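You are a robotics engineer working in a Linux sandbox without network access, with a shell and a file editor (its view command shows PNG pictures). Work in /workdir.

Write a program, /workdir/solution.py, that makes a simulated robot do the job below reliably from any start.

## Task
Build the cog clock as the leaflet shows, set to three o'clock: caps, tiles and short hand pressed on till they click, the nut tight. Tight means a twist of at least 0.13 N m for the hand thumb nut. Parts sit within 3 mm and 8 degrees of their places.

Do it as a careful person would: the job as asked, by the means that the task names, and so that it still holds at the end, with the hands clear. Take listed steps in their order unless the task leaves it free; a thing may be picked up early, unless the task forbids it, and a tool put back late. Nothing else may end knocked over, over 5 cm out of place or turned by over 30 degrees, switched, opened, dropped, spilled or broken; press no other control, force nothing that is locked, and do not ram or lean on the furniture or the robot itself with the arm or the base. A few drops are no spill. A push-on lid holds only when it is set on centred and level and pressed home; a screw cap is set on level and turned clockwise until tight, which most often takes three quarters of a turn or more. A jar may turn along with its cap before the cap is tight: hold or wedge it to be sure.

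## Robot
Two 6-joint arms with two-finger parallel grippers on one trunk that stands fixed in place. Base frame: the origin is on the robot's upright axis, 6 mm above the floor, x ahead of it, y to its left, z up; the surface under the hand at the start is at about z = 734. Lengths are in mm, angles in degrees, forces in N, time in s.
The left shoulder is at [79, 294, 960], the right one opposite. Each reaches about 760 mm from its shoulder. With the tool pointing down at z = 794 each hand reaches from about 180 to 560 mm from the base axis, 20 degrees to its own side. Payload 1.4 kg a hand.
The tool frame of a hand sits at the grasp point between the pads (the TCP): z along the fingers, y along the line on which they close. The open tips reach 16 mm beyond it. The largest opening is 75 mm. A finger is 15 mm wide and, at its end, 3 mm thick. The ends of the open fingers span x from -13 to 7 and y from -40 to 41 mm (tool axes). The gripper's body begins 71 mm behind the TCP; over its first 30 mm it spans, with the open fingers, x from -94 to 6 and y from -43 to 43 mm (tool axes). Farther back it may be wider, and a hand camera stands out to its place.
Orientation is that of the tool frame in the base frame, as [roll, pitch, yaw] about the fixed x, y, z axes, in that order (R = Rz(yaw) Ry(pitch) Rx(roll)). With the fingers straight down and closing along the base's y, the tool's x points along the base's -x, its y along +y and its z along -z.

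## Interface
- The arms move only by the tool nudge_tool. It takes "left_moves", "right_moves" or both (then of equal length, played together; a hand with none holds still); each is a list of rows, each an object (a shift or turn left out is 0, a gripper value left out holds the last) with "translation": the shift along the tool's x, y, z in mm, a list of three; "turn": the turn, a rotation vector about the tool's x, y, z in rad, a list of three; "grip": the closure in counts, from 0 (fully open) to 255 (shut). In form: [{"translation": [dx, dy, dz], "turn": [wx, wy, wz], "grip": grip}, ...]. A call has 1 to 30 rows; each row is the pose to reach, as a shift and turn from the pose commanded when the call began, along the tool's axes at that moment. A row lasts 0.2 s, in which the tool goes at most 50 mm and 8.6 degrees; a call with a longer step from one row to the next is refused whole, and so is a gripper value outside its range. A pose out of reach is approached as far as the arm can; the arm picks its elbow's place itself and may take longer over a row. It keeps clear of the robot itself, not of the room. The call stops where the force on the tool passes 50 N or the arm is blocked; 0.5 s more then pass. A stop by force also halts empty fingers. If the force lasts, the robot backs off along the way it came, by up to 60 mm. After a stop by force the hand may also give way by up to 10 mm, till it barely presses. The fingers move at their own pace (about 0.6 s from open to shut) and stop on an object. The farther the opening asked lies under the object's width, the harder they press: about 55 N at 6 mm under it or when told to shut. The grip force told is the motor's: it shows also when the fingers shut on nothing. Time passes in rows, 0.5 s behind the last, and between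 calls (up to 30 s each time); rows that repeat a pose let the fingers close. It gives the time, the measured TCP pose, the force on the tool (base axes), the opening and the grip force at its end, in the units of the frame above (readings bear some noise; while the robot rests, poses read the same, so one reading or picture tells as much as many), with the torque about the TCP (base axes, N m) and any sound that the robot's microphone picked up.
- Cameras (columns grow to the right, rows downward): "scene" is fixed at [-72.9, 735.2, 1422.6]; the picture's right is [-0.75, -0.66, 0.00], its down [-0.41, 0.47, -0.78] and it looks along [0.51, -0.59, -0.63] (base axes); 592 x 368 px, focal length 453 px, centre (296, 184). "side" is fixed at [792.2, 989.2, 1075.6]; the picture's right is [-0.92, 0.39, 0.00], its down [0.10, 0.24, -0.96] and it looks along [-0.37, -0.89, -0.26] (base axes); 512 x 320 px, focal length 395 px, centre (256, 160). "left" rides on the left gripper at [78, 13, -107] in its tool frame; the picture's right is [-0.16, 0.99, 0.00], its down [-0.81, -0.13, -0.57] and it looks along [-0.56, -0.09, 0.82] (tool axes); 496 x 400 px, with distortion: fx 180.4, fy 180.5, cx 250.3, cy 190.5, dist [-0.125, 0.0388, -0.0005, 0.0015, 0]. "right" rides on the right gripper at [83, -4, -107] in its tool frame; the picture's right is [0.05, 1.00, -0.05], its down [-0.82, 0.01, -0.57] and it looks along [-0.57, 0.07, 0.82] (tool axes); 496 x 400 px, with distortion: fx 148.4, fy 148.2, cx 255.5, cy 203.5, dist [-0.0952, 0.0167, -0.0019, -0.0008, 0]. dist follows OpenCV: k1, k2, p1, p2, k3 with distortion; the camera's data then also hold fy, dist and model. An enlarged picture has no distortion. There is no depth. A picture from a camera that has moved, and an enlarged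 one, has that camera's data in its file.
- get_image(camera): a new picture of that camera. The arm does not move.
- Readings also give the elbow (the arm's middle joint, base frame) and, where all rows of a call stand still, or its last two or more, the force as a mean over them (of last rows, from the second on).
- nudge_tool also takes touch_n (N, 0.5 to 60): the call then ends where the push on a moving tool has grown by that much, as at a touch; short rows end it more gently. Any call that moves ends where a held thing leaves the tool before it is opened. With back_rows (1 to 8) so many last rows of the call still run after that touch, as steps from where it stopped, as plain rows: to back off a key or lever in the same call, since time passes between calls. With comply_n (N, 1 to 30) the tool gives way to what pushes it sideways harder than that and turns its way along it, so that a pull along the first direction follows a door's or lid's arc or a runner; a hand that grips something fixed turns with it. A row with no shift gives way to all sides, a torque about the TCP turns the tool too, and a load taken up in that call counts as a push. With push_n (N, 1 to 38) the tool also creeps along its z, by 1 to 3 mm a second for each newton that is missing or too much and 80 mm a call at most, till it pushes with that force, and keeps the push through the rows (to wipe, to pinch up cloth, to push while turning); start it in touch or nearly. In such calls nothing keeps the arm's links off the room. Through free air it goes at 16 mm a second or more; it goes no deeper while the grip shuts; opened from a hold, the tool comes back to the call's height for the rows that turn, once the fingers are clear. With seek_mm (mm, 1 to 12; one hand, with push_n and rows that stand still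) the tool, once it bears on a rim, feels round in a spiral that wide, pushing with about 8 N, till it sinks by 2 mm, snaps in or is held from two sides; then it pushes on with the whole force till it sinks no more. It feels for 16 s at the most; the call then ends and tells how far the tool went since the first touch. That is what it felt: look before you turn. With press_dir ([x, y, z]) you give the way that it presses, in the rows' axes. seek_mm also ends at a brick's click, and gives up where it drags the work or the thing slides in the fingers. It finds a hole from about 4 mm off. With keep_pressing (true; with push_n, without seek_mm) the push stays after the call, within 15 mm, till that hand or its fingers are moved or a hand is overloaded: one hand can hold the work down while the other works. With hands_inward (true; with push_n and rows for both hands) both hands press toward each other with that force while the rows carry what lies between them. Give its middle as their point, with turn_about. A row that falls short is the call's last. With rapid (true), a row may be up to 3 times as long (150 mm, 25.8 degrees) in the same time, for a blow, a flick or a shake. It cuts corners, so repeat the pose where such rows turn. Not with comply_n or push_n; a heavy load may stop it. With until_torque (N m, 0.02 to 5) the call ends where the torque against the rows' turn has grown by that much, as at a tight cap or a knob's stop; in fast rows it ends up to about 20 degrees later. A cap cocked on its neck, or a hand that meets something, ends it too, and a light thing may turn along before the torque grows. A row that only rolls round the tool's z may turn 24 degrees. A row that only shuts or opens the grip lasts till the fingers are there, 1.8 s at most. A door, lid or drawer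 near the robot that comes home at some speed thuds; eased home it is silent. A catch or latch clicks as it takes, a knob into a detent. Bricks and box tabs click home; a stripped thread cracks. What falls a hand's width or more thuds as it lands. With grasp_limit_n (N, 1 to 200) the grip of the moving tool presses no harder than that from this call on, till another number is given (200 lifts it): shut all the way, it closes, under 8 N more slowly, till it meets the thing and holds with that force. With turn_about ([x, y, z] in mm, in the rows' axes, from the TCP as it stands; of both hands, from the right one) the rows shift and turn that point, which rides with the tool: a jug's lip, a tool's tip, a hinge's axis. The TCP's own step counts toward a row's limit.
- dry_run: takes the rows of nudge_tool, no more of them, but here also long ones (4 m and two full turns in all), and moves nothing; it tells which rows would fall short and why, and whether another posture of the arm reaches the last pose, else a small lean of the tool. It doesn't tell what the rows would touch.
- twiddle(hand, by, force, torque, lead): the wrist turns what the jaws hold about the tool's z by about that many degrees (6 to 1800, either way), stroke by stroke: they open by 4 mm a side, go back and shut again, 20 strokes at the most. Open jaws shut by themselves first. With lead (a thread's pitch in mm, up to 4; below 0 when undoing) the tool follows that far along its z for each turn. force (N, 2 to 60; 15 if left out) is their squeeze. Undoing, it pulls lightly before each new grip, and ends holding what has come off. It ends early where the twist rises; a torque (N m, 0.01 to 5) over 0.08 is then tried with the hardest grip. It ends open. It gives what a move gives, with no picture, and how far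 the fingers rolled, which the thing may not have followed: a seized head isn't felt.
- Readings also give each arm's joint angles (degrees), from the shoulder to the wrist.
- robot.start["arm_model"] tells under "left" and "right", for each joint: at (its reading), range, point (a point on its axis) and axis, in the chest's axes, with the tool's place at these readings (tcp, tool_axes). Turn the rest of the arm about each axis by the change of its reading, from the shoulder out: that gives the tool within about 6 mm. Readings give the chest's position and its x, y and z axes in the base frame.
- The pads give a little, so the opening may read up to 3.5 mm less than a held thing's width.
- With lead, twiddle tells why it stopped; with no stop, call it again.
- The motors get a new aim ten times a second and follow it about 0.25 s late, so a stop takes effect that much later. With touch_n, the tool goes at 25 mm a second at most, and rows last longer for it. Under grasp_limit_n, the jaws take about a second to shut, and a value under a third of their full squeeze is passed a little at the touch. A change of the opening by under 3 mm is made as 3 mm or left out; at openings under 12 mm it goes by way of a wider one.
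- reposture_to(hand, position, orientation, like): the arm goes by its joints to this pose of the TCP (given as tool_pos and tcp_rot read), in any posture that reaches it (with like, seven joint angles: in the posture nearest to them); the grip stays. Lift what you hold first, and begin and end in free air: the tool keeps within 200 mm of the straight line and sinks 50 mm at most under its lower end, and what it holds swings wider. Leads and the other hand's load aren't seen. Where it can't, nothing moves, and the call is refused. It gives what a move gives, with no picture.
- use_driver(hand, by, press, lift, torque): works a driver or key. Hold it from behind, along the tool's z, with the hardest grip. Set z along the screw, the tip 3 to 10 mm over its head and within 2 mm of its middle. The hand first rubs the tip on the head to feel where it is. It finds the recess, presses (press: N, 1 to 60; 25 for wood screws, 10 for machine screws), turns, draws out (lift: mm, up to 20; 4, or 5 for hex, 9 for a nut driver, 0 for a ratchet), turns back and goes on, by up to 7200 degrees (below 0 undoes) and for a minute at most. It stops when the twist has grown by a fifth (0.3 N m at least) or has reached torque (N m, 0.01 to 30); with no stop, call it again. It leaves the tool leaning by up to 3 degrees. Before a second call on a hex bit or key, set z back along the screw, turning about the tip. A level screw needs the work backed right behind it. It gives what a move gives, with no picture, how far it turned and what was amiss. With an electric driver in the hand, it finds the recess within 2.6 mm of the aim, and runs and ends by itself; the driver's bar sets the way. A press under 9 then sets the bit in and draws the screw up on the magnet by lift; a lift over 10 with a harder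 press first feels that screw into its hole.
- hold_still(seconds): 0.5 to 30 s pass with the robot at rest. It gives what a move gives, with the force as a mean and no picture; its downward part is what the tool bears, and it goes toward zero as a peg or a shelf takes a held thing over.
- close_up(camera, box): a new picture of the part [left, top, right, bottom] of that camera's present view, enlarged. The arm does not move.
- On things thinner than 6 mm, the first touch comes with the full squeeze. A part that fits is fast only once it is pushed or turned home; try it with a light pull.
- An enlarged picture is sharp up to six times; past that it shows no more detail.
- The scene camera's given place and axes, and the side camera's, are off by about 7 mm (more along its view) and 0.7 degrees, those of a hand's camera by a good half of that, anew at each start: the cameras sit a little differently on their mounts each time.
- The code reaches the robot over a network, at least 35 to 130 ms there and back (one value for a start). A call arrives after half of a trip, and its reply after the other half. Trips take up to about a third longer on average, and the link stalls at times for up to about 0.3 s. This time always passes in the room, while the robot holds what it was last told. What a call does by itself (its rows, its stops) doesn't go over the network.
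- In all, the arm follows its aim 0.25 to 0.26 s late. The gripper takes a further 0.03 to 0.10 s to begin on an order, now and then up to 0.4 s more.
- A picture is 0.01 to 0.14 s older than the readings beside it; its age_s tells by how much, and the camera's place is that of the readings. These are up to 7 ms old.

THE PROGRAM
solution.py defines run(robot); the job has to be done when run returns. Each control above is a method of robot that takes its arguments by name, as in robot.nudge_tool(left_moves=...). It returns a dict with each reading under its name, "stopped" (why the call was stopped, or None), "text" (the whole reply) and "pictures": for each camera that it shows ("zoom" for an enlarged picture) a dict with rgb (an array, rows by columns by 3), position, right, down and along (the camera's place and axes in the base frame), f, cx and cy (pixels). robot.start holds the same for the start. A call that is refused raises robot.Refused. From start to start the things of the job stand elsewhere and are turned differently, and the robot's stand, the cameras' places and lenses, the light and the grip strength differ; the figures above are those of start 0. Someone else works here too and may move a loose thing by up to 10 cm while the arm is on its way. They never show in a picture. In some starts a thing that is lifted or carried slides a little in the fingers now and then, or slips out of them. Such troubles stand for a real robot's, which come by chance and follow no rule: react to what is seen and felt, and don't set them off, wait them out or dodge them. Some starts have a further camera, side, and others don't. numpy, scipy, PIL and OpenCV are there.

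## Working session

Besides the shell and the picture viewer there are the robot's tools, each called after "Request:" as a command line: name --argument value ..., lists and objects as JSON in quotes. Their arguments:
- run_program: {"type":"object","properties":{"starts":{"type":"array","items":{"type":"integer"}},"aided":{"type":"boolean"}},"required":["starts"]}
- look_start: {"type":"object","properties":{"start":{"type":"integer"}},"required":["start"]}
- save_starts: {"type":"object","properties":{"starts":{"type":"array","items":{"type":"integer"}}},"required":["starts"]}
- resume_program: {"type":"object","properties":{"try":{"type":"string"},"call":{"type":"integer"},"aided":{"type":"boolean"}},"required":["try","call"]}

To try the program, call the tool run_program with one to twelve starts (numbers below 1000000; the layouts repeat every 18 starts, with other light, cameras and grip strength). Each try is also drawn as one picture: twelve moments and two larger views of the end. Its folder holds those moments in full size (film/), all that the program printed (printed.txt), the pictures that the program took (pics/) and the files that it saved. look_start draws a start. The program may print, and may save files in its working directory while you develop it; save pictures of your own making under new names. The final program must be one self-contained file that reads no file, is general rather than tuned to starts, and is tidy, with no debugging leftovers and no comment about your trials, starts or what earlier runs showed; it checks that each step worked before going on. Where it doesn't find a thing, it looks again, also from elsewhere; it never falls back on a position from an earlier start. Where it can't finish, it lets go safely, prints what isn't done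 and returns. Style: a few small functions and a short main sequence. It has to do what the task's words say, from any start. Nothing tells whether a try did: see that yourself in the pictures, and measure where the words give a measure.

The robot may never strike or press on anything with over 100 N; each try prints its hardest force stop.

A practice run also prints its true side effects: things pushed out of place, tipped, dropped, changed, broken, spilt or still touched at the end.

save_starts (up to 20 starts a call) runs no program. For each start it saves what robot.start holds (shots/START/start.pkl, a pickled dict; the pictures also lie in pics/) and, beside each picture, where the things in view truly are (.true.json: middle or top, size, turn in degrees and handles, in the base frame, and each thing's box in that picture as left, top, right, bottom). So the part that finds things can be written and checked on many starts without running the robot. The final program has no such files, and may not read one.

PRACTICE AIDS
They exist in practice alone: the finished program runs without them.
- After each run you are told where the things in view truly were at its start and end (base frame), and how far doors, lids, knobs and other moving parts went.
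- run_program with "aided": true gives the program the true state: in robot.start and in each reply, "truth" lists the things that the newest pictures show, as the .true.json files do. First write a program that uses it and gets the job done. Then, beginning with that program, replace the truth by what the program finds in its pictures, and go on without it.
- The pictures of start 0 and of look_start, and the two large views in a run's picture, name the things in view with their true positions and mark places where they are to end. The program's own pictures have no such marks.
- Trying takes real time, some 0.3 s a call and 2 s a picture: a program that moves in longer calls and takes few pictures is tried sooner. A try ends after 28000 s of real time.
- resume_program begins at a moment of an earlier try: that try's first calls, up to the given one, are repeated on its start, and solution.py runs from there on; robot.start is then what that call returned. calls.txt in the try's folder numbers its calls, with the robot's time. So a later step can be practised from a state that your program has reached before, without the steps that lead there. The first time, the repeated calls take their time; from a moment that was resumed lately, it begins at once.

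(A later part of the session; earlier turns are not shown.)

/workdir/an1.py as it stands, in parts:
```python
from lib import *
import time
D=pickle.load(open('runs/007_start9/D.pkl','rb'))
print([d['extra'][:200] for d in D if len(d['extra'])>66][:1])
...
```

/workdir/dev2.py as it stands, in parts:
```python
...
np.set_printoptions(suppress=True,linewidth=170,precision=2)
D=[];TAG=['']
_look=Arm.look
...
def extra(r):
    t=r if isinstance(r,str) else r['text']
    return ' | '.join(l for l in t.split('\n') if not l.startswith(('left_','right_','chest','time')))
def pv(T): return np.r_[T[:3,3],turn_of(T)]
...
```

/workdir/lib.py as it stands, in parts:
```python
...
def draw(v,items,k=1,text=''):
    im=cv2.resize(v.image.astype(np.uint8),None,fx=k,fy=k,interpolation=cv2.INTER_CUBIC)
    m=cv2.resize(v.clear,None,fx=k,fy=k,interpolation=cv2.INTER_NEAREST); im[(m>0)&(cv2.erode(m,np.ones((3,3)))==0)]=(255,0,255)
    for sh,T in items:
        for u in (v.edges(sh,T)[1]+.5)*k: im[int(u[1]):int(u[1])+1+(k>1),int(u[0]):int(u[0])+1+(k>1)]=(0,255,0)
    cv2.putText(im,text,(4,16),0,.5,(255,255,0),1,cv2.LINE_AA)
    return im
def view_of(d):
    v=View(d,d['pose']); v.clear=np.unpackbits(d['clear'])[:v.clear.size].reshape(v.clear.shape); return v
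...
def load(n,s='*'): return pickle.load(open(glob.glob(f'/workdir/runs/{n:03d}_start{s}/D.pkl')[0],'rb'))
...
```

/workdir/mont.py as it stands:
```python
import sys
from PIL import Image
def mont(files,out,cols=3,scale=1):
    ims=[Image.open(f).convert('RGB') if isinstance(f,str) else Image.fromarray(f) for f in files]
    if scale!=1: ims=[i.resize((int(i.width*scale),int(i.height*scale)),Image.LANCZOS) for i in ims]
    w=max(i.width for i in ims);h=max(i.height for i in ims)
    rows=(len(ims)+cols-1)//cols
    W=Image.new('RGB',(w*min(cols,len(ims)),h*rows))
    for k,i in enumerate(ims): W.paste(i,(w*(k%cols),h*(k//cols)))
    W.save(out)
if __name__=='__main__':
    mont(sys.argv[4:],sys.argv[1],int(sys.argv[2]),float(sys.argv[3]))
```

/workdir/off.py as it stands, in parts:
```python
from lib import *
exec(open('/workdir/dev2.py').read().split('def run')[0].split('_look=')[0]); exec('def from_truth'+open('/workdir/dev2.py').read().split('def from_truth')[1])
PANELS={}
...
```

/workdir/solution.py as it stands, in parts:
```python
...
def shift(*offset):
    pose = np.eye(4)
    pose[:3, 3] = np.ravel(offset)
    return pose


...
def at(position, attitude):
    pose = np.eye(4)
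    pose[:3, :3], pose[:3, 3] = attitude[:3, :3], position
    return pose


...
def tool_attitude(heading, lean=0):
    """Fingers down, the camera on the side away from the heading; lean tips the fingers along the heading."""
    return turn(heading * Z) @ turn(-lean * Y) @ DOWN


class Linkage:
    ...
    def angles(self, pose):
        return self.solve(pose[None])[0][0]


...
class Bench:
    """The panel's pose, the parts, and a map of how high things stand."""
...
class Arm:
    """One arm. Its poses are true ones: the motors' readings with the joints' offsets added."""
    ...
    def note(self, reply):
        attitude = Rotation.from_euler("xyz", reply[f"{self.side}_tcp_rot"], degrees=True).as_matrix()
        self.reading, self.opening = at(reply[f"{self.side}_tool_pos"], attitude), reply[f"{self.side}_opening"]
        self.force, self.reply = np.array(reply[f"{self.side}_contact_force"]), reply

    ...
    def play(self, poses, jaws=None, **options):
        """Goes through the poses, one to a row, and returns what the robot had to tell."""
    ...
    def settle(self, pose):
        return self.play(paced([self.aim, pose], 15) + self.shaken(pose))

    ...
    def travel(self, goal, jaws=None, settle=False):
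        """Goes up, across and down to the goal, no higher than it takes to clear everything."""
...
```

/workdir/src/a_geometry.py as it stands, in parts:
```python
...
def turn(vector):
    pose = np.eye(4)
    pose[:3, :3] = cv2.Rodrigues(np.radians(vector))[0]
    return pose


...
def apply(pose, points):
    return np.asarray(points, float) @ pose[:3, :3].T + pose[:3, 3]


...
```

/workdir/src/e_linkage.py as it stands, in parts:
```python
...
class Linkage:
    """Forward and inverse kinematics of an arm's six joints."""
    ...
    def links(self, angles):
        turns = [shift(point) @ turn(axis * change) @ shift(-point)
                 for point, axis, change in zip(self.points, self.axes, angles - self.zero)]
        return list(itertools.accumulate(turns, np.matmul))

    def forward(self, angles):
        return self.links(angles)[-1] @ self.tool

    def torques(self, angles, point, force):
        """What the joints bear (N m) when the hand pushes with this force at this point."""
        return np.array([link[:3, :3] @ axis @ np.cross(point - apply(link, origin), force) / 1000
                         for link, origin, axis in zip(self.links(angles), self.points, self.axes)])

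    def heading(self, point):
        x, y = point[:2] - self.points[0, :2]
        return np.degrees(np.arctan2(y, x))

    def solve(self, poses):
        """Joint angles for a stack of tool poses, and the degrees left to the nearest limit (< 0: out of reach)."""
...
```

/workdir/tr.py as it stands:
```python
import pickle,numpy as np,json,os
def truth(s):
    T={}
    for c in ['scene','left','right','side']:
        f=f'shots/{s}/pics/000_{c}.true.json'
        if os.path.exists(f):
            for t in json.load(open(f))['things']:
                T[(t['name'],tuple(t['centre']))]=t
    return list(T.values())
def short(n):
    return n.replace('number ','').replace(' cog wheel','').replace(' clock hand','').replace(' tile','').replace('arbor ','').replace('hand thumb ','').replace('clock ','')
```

```bash
cd /workdir
cat > an8.py <<'EOF'
from lib import *
for f in sorted(glob.glob('runs/013_*/L.pkl')):
    L=pickle.load(open(f,'rb')); E=[l for l in L if l['k']=='droop']; e=np.array([l['e'] for l in E]); st=f.split('start')[1][:-6]
    print(st,len(e),E[0]['side'][0],np.median(e,0),e.std(0))
    if st in('22','3'): print(e[:8].T)
EOF
python3 an8.py; head -12 runs/013_start4/printed.txt | cut -c1-120; grep -v "held\|panel" runs/013_start23/printed.txt | head -17 | cut -c1-130
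```

```text
0 9 l [-0.01 -0.16  0.32  0.02  0.05  0.09] [0.04 0.91 1.91 0.95 0.08 0.11]
2 4 l [ 0.05 -0.35  0.45 -0.21  0.04 -0.02] [0.03 0.23 0.17 0.14 0.04 0.06]
22 10 r [ 0.01  0.13 -0.19  0.01  0.04  0.08] [0.07 1.13 2.27 1.19 0.05 0.11]
[[-0.04  0.05  0.1   0.06 -0.06  0.   -0.16  0.02]
 [-0.33  1.02 -1.92 -2.87  0.59  0.16  0.27 -0.35]
 [ 1.25 -2.53  3.38  5.59 -0.46 -0.95 -1.27  1.29]
 [-0.26  0.96 -2.11 -3.05  0.64  0.19  0.32 -0.42]
 [-0.03  0.11  0.07  0.08  0.06  0.02  0.01  0.08]
 [-0.06  0.26  0.12  0.18 -0.06 -0.01  0.04  0.13]]
23 15 r [-0.07 -0.08  0.33  0.08  0.12  0.02] [0.09 0.35 0.57 0.31 0.06 0.1 ]
3 8 l [-0.07  0.07  0.11 -0.    0.08  0.05] [0.05 0.11 0.26 0.19 0.15 0.08]
[[-0.   -0.11 -0.01 -0.13 -0.13 -0.04 -0.03 -0.09]
 [ 0.07 -0.09  0.07  0.07  0.08 -0.15 -0.04  0.22]
 [-0.24  0.22  0.05  0.17 -0.04  0.67  0.32 -0.09]
 [ 0.25 -0.01  0.06  0.01 -0.3  -0.35 -0.08  0.1 ]
 [ 0.05 -0.03  0.1   0.03 -0.14  0.32  0.23  0.26]
 [ 0.06 -0.06  0.03 -0.04  0.08  0.19  0.14  0.04]]
4 10 r [ 0.01 -1.03  2.46 -1.05  0.03  0.09] [0.12 2.97 5.63 3.78 0.17 0.18]
6 13 l [-0.   -0.01  0.34 -0.17 -0.01  0.17] [0.08 0.16 0.3  0.19 0.09 0.07]
8 9 l [0.05 0.12 0.02 0.02 0.07 0.21] [0.09 0.21 0.44 0.23 0.22 0.1 ]
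short hand right lean 10 seen 0.58 [ 2.64  2.27 -3.3 ] over ground -3.0
  down [ 1.26 -0.83  0.32] [-2.4 -0.1  0.8]
  open 24.5 
  held 0.09 [-1.82 -4.85 -0.67] [ 0.39 -0.42 -0.39]
  held 0.13 [ 0.95  1.08 -0.55] [-2.82 -1.33 -0.79]
  held 0.19 [ 0.27  0.24 -0.71] [-5.39 -2.9  -0.9 ]
  held 0.21 [-0.23  0.32  0.03] [-2.07 -1.19 -0.82]
   A [ 4.53 -4.59 29.14] -> [ 1.45 -2.08 17.79  2.66  8.51  2.65] F 0 IN 
  held 0.24 [-0.11  0.1   0.15] [-0.63  0.01  0.66]
  panel 0.02 [-4.62 -1.89 -3.81 -0.23  0.11 -0.05]
  held 0.25 [-0.    0.    0.09] [0.08 0.51 1.02]
  panel 0.02 [-5.74 -2.37 -5.1   0.13 -0.33 -0.09]
tile IX right lean 10 seen 0.66 [-0.09  7.95  0.77] over ground -4.1
  down [-0.23  0.8  -0.52] [-0.6 -0.2 -0.4]
  open 15.9 
   C [-0.06 -0.39  9.81] -> [ 0.82 -0.41  2.15  0.04 -1.04 -0.5 ] F 2 IN 
   B [ 0.41  3.2  10.23] -> [ 0.11  3.23  5.73  1.    0.25 -0.48] F 7 out 
   A [ 4.66 -0.77  5.98] -> [ 2.21  1.28  5.68  0.12  0.05 -0.04] F 4 out 
   C [ 2.34 -1.76  7.47] -> [ 1.78 -1.61  5.73 -0.3  -0.19  0.15] F 8 out 
   C [-0.6   2.39 13.42] -> [ 0.77 -0.24  1.44 -0.25 -0.03  0.22] F 8 IN 
   press 0 [ 0.13  0.17  1.77 -0.1   0.14  0.21] [-6.9 -7.9  0.6] 
   press 10 [ 0.34  0.41  1.36 -0.06  0.21  0.19] [ 2.5  4.2 13.3] 
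   press 20 [0.24 0.46 1.21 0.15 3.88 0.32] [-0.2  0.6 20.7] 
   press 28 [-0.25  0.3  -1.6   0.94  3.78  0.2 ] [-2.6  0.  23.4] 
   press 35 [-11.03  -9.06  -3.47  -1.01  -1.06   0.42] [-2.2  2.5 24.6] 
  after 0.32 [-6.02  0.32 -5.03  0.46  3.05 -0.17] cam [ 98.98   3.16 121.63]
tile VI right lean 10 seen 0.69 [-0.33  6.18  1.3 ] over ground -3.6
  down [ 0.69 -1.61  0.23] [-2.1 -1.7  0.5]
  open 21.5 
```

```bash
cd /workdir && cat > an8.py <<'EOF'
from lib import *
R=[]
for f in sorted(glob.glob('runs/013_*/L.pkl')):
    L=pickle.load(open(f,'rb')); st=f.split('start')[1][:-6]; s=pickle.load(open(f'shots/{st}/start.pkl','rb'))
    for l in L:
        if l['k']=='droop' and st!='4':
            k=Linkage(s['arm_model'][l['side']],s['chest position']); A,B=k.forward(l['q']),k.forward(l['q']+l['e']); h=k.heading(A[:3,3])
            R.append([l['q'][2],*(turn(-h*Z)[:3,:3]@(apply(B,12*Z)-apply(A,12*Z))),l['e'][2]])
R=np.array(R)
for a,b in ((0,25),(25,35),(35,45),(45,60),(60,180)):
    m=(R[:,0]>=a)&(R[:,0]<b); print(a,b,m.sum(),R[m,1:].mean(0),R[m,1:].std(0))
print([(q,k.solve(k.forward(np.array([0,50,q,30,90,0.]))[None])[1].round()) for q in (15,25,45)])
def idx(D,tag,n): return [i for i,d in enumerate(D) if d['tag']==tag][n]
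ims=[]
for st,n in ((4,0),(23,1),(2,1),(6,1)):
    D=load(13,st); i=idx(D,'pick',n); ims+=[draw(view_of(D[j]),[],text=f"{st}:{j} {D[j]['tag']}") for j in (i,i+1)]
D=load(13,6); ims+=[D[-2]['rgb']]; D=load(13,23); i=idx(D,'after',0); ims+=[D[i-6]['rgb'],D[i]['rgb']]; D=load(13,2); ims+=[D[idx(D,'pick',0)]['rgb']]
mont(ims,'v/a.png',4,.7)
EOF
python3 an8.py
```

```text
0 25 7 [1.   0.14 0.43 1.36] [2.45 0.32 2.06 3.11]
25 35 11 [-0.52 -0.23 -0.36  0.15] [1.55 0.68 1.74 0.79]
35 45 6 [-0.5  -0.63  0.33  0.27] [2.32 0.45 2.33 1.  ]
45 60 16 [-0.72 -0.18 -0.77  0.23] [0.88 0.51 1.46 0.42]
60 180 28 [-0.95  0.03 -0.63  0.18] [1.22 1.1  0.98 0.31]
[(15, array([-7.])), (25, array([3.])), (45, array([23.]))]
```

View /workdir/v/a.png

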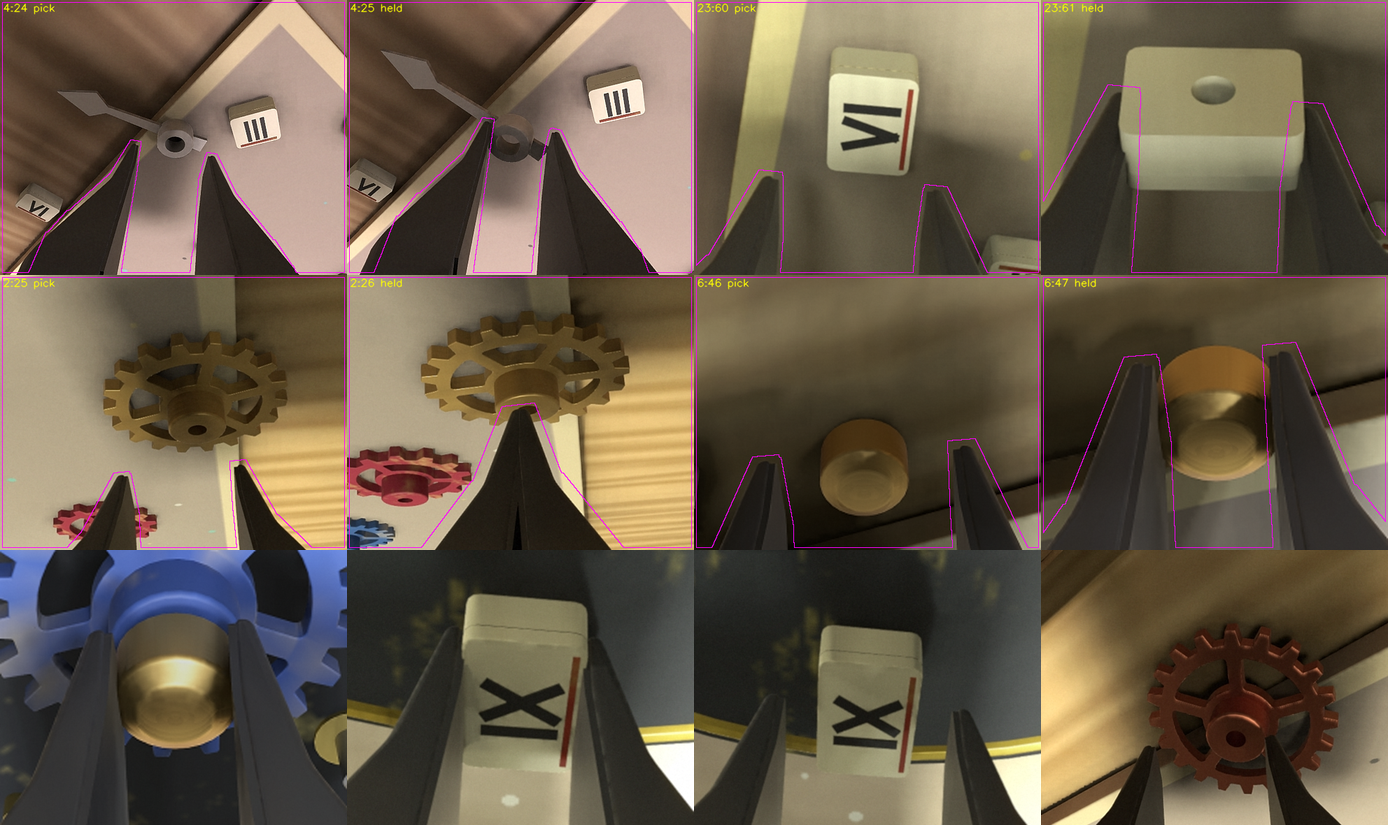

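```bash
cd /workdir && python3 - <<'EOF'
s=open('dev2.py').read()
s=s.replace("D=[];TAG=['']","""import os,builtins
START=int(os.getcwd().split('start')[-1]); _LOGF=open('log.txt','w',buffering=1)
def print(*a,**k): builtins.print(*a,**k,file=_LOGF)
D=[];TAG=['']""")
s=s.replace("('left_','right_','chest','time'))","('left_','right_','chest','time','left joints','right joints','stops so far'))")
open('dev2.py','w').write(s)
s=open('off.py').read()
s=s.replace("exec(open('/workdir/dev2.py').read().split('def run')[0].split('_look=')[0]); ","import time\n")
open('off.py','w').write(s)
EOF
cat > t8.py <<'EOF'
def main(robot):
    bench=Bench(); a=Arm(robot,'left',bench); L=[]; rng=np.random.default_rng(START)
    def log(tag): L.append(dict(tag=tag,order=a.order,reading=a.reading,F=a.force,M=np.array(a.reply['left_wrist_torque']),t=a.reply['time'],x=extra(a.reply)))
    T=at([500,200,860],tool_attitude(-13,10)); a.travel(T); log('start')
    if START==0:
        for i in range(10): a.play([T]); log('zero')
        for i in range(5): a.note(robot.hold_still(seconds=1)); log('still')
        for ax,tag in ((-Z,'z'),(X,'x'),(Y,'y')):
            for i in range(24): a.play([shift(.4*ax)@a.aim]*2); log(tag)
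    else:
        for i in range(36):
            q=a.linkage.angles(T)+rng.normal(0,1.5,6)
            a.play([shift(0,0,25)@a.linkage.forward(q)]); H=shift(rng.normal(0,2,3))@T
            a.settle(shift(0,0,16)@H); log('hover')
            n=(2,6,16)[i%3]; a.play([shift(0,0,16-16*(k+1)/n)@H for k in range(n)]); log('down%d'%n)
    pickle.dump(L,open('L.pkl','wb'))
EOF
cat src/*.py dev2.py t8.py > solution.py
```

```text
(no output)
```

Request:
run_program --starts '[0,1]'

```text
start 0: the program ran to its end; ended at 89 s after 90 calls; force stops 0; side effects: cogs panel is still touched; picture: runs/014_start0/film.png
truly, at the start (base frame, mm): copper cog wheel middle [356.0, 362.0, 751.0], turned 98.0 degrees; silver cog wheel middle [398.0, 511.0, 751.0], turned 24.0 degrees; teal cog wheel middle [601.0, 396.0, 751.0], turned 64.0 degrees; gold cog wheel middle [353.0, 183.0, 751.0], turned -18.0 degrees; red cog wheel middle [336.0, 463.0, 751.0], turned 99.0 degrees; blue cog wheel middle [609.0, 528.0, 751.0], turned -113.0 degrees; long clock hand middle [700.0, 146.0, 738.0], turned -111.0 degrees; arbor cap middle [373.0, -29.0, 751.0], turned -169.0 degrees; arbor cap middle [450.0, -207.0, 751.0], turned -81.0 degrees; number twelve tile middle [516.0, 4.0, 750.0], turned -74.0 degrees; number three tile middle [380.0, -74.0, 750.0], turned 6.0 degrees; number six tile middle [343.0, 64.0, 739.0], turned -86.0 degrees; number nine tile middle [533.0, -199.0, 750.0], turned 155.0 degrees; short clock hand middle [415.0, -123.0, 750.0], turned 162.0 degrees; hand thumb nut middle [531.0, -45.0, 750.0], turned -170.0 degrees; clock panel middle [515.0, 174.0, 791.0], turned -87.0 degrees
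truly, at the end (base frame, mm): copper cog wheel middle [356.0, 362.0, 751.0], turned 98.0 degrees; silver cog wheel middle [398.0, 511.0, 751.0], turned 24.0 degrees; teal cog wheel middle [601.0, 396.0, 751.0], turned 64.0 degrees; gold cog wheel middle [353.0, 183.0, 751.0], turned -18.0 degrees; red cog wheel middle [336.0, 463.0, 751.0], turned 99.0 degrees; blue cog wheel middle [609.0, 528.0, 751.0], turned -113.0 degrees; long clock hand middle [700.0, 146.0, 738.0], turned -111.0 degrees; arbor cap middle [373.0, -29.0, 751.0], turned -169.0 degrees; arbor cap middle [450.0, -207.0, 751.0], turned -81.0 degrees; number twelve tile middle [516.0, 4.0, 750.0], turned -74.0 degrees; number three tile middle [380.0, -74.0, 750.0], turned 6.0 degrees; number six tile middle [343.0, 64.0, 739.0], turned -86.0 degrees; number nine tile middle [533.0, -199.0, 750.0], turned 155.0 degrees; short clock hand middle [415.0, -123.0, 750.0], turned 162.0 degrees; hand thumb nut middle [531.0, -45.0, 750.0], turned -170.0 degrees; clock panel middle [515.0, 174.0, 791.0], turned -87.0 degrees

start 1: the program ran to its end; ended at 57 s after 31 calls; force stops 0; side effects: none; picture: runs/014_start1/film.png
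truly, at the start (base frame, mm): copper cog wheel middle [555.0, 480.0, 750.0], turned 67.0 degrees; silver cog wheel middle [358.0, 378.0, 750.0], turned -29.0 degrees; teal cog wheel middle [702.0, 428.0, 740.0], turned 158.0 degrees; gold cog wheel middle [320.0, 505.0, 750.0], turned 158.0 degrees; red cog wheel middle [417.0, 476.0, 750.0], turned 46.0 degrees; blue cog wheel middle [483.0, 378.0, 750.0], turned 83.0 degrees; long clock hand middle [632.0, 18.0, 749.0], turned -45.0 degrees; arbor cap middle [471.0, 7.0, 750.0], turned -25.0 degrees; arbor cap middle [601.0, -196.0, 750.0], turned -141.0 degrees; arbor cap middle [477.0, -93.0, 750.0], turned 132.0 degrees; number twelve tile middle [404.0, -194.0, 749.0], turned -70.0 degrees; number three tile middle [371.0, -112.0, 749.0], turned -18.0 degrees; number six tile middle [526.0, -6.0, 749.0], turned 125.0 degrees; number nine tile middle [490.0, -159.0, 749.0], turned 141.0 degrees; short clock hand middle [336.0, -33.0, 738.0], turned -87.0 degrees; hand thumb nut middle [347.0, 122.0, 749.0], turned 161.0 degrees
truly, at the end (base frame, mm): copper cog wheel middle [555.0, 480.0, 750.0], turned 67.0 degrees; silver cog wheel middle [358.0, 378.0, 750.0], turned -29.0 degrees; teal cog wheel middle [702.0, 428.0, 740.0], turned 158.0 degrees; gold cog wheel middle [320.0, 505.0, 750.0], turned 158.0 degrees; red cog wheel middle [417.0, 476.0, 750.0], turned 46.0 degrees; blue cog wheel middle [483.0, 378.0, 750.0], turned 83.0 degrees; long clock hand middle [632.0, 18.0, 749.0], turned -45.0 degrees; arbor cap middle [471.0, 7.0, 750.0], turned -25.0 degrees; arbor cap middle [601.0, -196.0, 750.0], turned -141.0 degrees; arbor cap middle [477.0, -93.0, 750.0], turned 132.0 degrees; number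 twelve tile middle [404.0, -194.0, 749.0], turned -70.0 degrees; number three tile middle [371.0, -112.0, 749.0], turned -18.0 degrees; number six tile middle [526.0, -6.0, 749.0], turned 125.0 degrees; number nine tile middle [490.0, -159.0, 749.0], turned 141.0 degrees; short clock hand middle [336.0, -33.0, 738.0], turned -87.0 degrees; hand thumb nut middle [347.0, 122.0, 749.0], turned 161.0 degrees
```

```bash
cd /workdir && cat > an9.py <<'EOF'
from lib import *
def prep(st):
    L=pickle.load(open(f'runs/014_start{st}/L.pkl','rb')); s=pickle.load(open(f'shots/{st}/start.pkl','rb')); k=Linkage(s['arm_model']['left'],s['chest position'])
    for l in L:
        l['q'],l['c']=k.angles(l['reading']),k.angles(l['order'])
        l['tau']=-(k.torques(l['q'],l['reading'][:3,3],l['F'])+np.array([m[:3,:3]@a@l['M'] for m,a in zip(k.links(l['q']),k.axes)]))
        l['e']=apply(l['reading'],12*Z)-apply(l['order'],12*Z)
    return L,k
L,k=prep(0)
for l in L[:4]+L[9:12]+L[15:40]: print('%5s'%l['tag'],(l['q']-L[0]['c'])[1:4],'cmd',(l['c']-L[0]['c'])[1:4],'tau',l['tau'][1:4],'tip',l['e'].round(1))
L,k=prep(1)
for t in ('hover','down2','down6','down16'):
    E=[l for l in L if l['tag']==t]; e=np.array([l['e'] for l in E]); q=np.array([l['q']-l['c'] for l in E]); print(t,e.mean(0),e.std(0),q.mean(0),q.std(0))
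print(L[2]['c']-L[1]['c'])
EOF
python3 an9.py
```

```text
start [-0.43  0.21  0.51] cmd [0. 0. 0.] tau [-0.85 -2.29 -1.93] tip [-2.6  0.5  2.3]
 zero [-0.43  0.21  0.51] cmd [0. 0. 0.] tau [-1.18 -2.53 -1.99] tip [-2.6  0.5  2.3]
 zero [-0.43  0.21  0.51] cmd [0. 0. 0.] tau [-0.68 -1.9  -1.62] tip [-2.6  0.5  2.3]
 zero [-0.43  0.21  0.51] cmd [0. 0. 0.] tau [-0.7  -2.23 -1.97] tip [-2.6  0.5  2.3]
 zero [-0.43  0.21  0.51] cmd [0. 0. 0.] tau [-0.64 -2.09 -1.84] tip [-2.6  0.5  2.3]
 zero [-0.43  0.21  0.51] cmd [0. 0. 0.] tau [-1.14 -2.16 -1.61] tip [-2.6  0.5  2.3]
still [-0.43  0.21  0.51] cmd [0. 0. 0.] tau [-1.24 -2.72 -2.15] tip [-2.6  0.5  2.3]
still [-0.43  0.21  0.51] cmd [0. 0. 0.] tau [-0.92 -2.43 -2.06] tip [-2.6  0.5  2.3]
    z [-0.43  0.21  0.51] cmd [ 0.02  0.06 -0.08] tau [-1.21 -2.53 -1.96] tip [-2.6  0.5  2.7]
    z [-0.41  0.2   0.41] cmd [ 0.04  0.12 -0.16] tau [-0.08 -1.03 -1.05] tip [-2.   0.5  3. ]
    z [-0.41  0.2   0.41] cmd [ 0.06  0.18 -0.24] tau [-0.02 -0.96 -1.04] tip [-2.   0.5  3.4]
    z [-0.21  0.22  0.18] cmd [ 0.08  0.24 -0.31] tau [-0.48 -1.46 -1.28] tip [-1.5  0.5  2.2]
    z [-0.21  0.22  0.18] cmd [ 0.09  0.3  -0.39] tau [ 0.06 -1.16 -1.28] tip [-1.5  0.5  2.6]
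    z [-0.22  0.32  0.1 ] cmd [ 0.11  0.36 -0.47] tau [0.94 0.86 0.33] tip [-1.6  0.6  2.7]
    z [-0.02  0.33 -0.11] cmd [ 0.13  0.41 -0.55] tau [-0.85 -2.36 -1.99] tip [-1.   0.9  1.5]
    z [-0.03  0.4  -0.17] cmd [ 0.15  0.47 -0.63] tau [1.09 0.99 0.37] tip [-1.1  0.9  1.7]
    z [-0.03  0.4  -0.17] cmd [ 0.17  0.53 -0.7 ] tau [0.57 0.85 0.52] tip [-1.1  0.9  2.1]
    z [-0.07  0.51 -0.34] cmd [ 0.19  0.59 -0.78] tau [ 0.65  0.09 -0.33] tip [-0.8  1.   2.3]
    z [-0.16  0.72 -0.56] cmd [ 0.21  0.65 -0.86] tau [ 1.29  0.66 -0.12] tip [-0.8  0.9  2.5]
    z [-0.12  0.71 -0.59] cmd [ 0.23  0.71 -0.94] tau [ 0.75  0.2  -0.25] tip [-0.7  0.8  2.6]
    z [-0.12  0.71 -0.59] cmd [ 0.25  0.76 -1.01] tau [ 1.39  0.64 -0.17] tip [-0.7  0.8  3. ]
    z [ 0.09  0.73 -0.71] cmd [ 0.27  0.82 -1.09] tau [0.54 0.36 0.02] tip [-0.6  1.   1.8]
    z [ 0.09  0.73 -0.71] cmd [ 0.29  0.88 -1.17] tau [ 0.61  0.26 -0.12] tip [-0.6  1.   2.2]
    z [ 0.09  0.73 -0.71] cmd [ 0.31  0.93 -1.25] tau [0.93 0.66 0.11] tip [-0.6  1.   2.6]
    z [ 0.02  0.98 -0.9 ] cmd [ 0.33  0.99 -1.32] tau [ 0.66  0.37 -0.03] tip [-1.   0.9  2.4]
    z [-0.02  1.41 -1.18] cmd [ 0.35  1.05 -1.4 ] tau [1.05 0.74 0.11] tip [-2.   0.6  1.3]
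    z [-0.02  1.54 -1.32] cmd [ 0.38  1.1  -1.48] tau [0.61 0.66 0.29] tip [-2.1  0.6  1.1]
    z [ 0.1   1.52 -1.32] cmd [ 0.4   1.16 -1.55] tau [-1.17 -2.67 -2.11] tip [-2.3  0.9  0.7]
    z [ 0.1   1.52 -1.32] cmd [ 0.42  1.21 -1.63] tau [-0.89 -2.13 -1.7 ] tip [-2.3  0.9  1.1]
    z [ 0.1   1.52 -1.32] cmd [ 0.44  1.27 -1.71] tau [-0.99 -2.45 -1.99] tip [-2.3  0.9  1.5]
    z [ 0.16  1.53 -1.49] cmd [ 0.46  1.33 -1.79] tau [ 0.89  0.51 -0.01] tip [-1.7  0.4  1.4]
    z [ 0.1   1.63 -1.63] cmd [ 0.48  1.38 -1.86] tau [1.13 0.74 0.07] tip [-1.5  0.4  1.8]Traceback (most recent call last):
  File "/workdir/an9.py", line 11, in <module>
    L,k=prep(1)
        ~~~~^^^
  File "/workdir/an9.py", line 3, in prep
    L=pickle.load(open(f'runs/014_start{st}/L.pkl','rb')); s=pickle.load(open(f'shots/{st}/start.pkl','rb')); k=Linkage(s['arm_model']['left'],s['chest position'])
                  ~~~~^^^^^^^^^^^^^^^^^^^^^^^^^^^^^^^^^^
FileNotFoundError: [Errno 2] No such file or directory: 'runs/014_start1/L.pkl'
```

```bash
cd /workdir && ls -la . src && wc -l src/*.py
```

```text
.:
total 760
drwxr-xr-x  8 agent agent   4096 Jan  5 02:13 .
drwxr-xr-x 22 root  root    4096 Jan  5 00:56 ..
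-rw-r--r--  1 agent agent 261801 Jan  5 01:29 an1.pkl
-rw-r--r--  1 agent agent    799 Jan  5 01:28 an1.py
-rw-r--r--  1 agent agent   2179 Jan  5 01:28 an2.py
-rw-r--r--  1 agent agent 140957 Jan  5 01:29 an2left.pkl
-rw-r--r--  1 agent agent 141346 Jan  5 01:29 an2right.pkl
-rw-r--r--  1 agent agent    437 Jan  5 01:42 an3.py
-rw-r--r--  1 agent agent    312 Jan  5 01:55 an4.py
-rw-r--r--  1 agent agent    444 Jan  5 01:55 an5.py
-rw-r--r--  1 agent agent   1328 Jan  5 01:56 an6.py
-rw-r--r--  1 agent agent    758 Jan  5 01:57 an7.py
-rw-r--r--  1 agent agent   1131 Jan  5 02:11 an8.py
-rw-r--r--  1 agent agent    893 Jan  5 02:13 an9.py
-rw-r--r--  1 agent agent    647 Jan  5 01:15 ba0.pkl
-rw-r--r--  1 agent agent   2172 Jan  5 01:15 ba0.py
-rw-r--r--  1 agent agent   2424 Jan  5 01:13 base0.py
-rw-r--r--  1 agent agent   3295 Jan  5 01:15 cal.py
-rw-r--r--  1 agent agent   2176 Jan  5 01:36 cal_finger.py
-rw-r--r--  1 agent agent   1871 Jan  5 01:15 cal_panel.py
-rw-r--r--  1 agent agent   2027 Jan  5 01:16 cal_parts.py
-rw-r--r--  1 agent agent   2561 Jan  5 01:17 cal_parts2.py
-rw-r--r--  1 agent agent   1361 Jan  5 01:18 cal_parts3.py
-rw-r--r--  1 agent agent   2303 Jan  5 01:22 dev1.py
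-rw-r--r--  1 agent agent   2991 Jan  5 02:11 dev2.py
-rw-r--r--  1 agent agent   1988 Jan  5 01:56 lib.py
-rw-r--r--  1 agent agent    595 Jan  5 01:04 mont.py
-rw-r--r--  1 agent agent   1278 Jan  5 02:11 off.py
drwxr-xr-x  2 agent agent   4096 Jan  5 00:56 pics
drwxr-xr-x 31 agent agent   4096 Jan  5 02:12 runs
drwxr-xr-x 40 agent agent   4096 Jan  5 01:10 shots
-rw-r--r--  1 agent agent  49161 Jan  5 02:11 solution.py
drwxr-xr-x  2 agent agent   4096 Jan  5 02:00 src
drwxr-xr-x  3 agent agent   4096 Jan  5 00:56 start0
-rw-r--r--  1 agent agent   1232 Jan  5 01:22 t1.py
-rw-r--r--  1 agent agent   1249 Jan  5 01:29 t2.py
-rw-r--r--  1 agent agent    990 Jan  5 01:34 t3.py
-rw-r--r--  1 agent agent    362 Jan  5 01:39 t4.py
-rw-r--r--  1 agent agent   1423 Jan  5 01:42 t5.py
-rw-r--r--  1 agent agent   3878 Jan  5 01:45 t6.py
-rw-r--r--  1 agent agent   5136 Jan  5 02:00 t7.py
-rw-r--r--  1 agent agent    975 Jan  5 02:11 t8.py
-rw-r--r--  1 agent agent    498 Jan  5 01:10 tr.py
drwxr-xr-x  2 agent agent   4096 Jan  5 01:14 v

src:
total 76
drwxr-xr-x 2 agent agent 4096 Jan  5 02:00 .
drwxr-xr-x 8 agent agent 4096 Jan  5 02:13 ..
-rw-r--r-- 1 agent agent 1389 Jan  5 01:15 a_geometry.py
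-rw-r--r-- 1 agent agent 3678 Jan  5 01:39 b_edges.py
-rw-r--r-- 1 agent agent 4173 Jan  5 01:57 c_kit.py
-rw-r--r-- 1 agent agent 9853 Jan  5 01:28 d_view.py
-rw-r--r-- 1 agent agent 3533 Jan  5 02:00 e_linkage.py
-rw-r--r-- 1 agent agent 2080 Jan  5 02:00 f_hand.py
-rw-r--r-- 1 agent agent 4994 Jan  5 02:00 g_bench.py
-rw-r--r-- 1 agent agent 8369 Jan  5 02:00 h_arm.py
-rw-r--r-- 1 agent agent 4752 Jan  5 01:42 i_calibrate.py
-rw-r--r-- 1 agent agent 2374 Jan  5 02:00 k_plan.py
   61 src/a_geometry.py
   86 src/b_edges.py
   88 src/c_kit.py
  181 src/d_view.py
   72 src/e_linkage.py
   46 src/f_hand.py
   89 src/g_bench.py
  152 src/h_arm.py
   99 src/i_calibrate.py
   51 src/k_plan.py
  925 total
```

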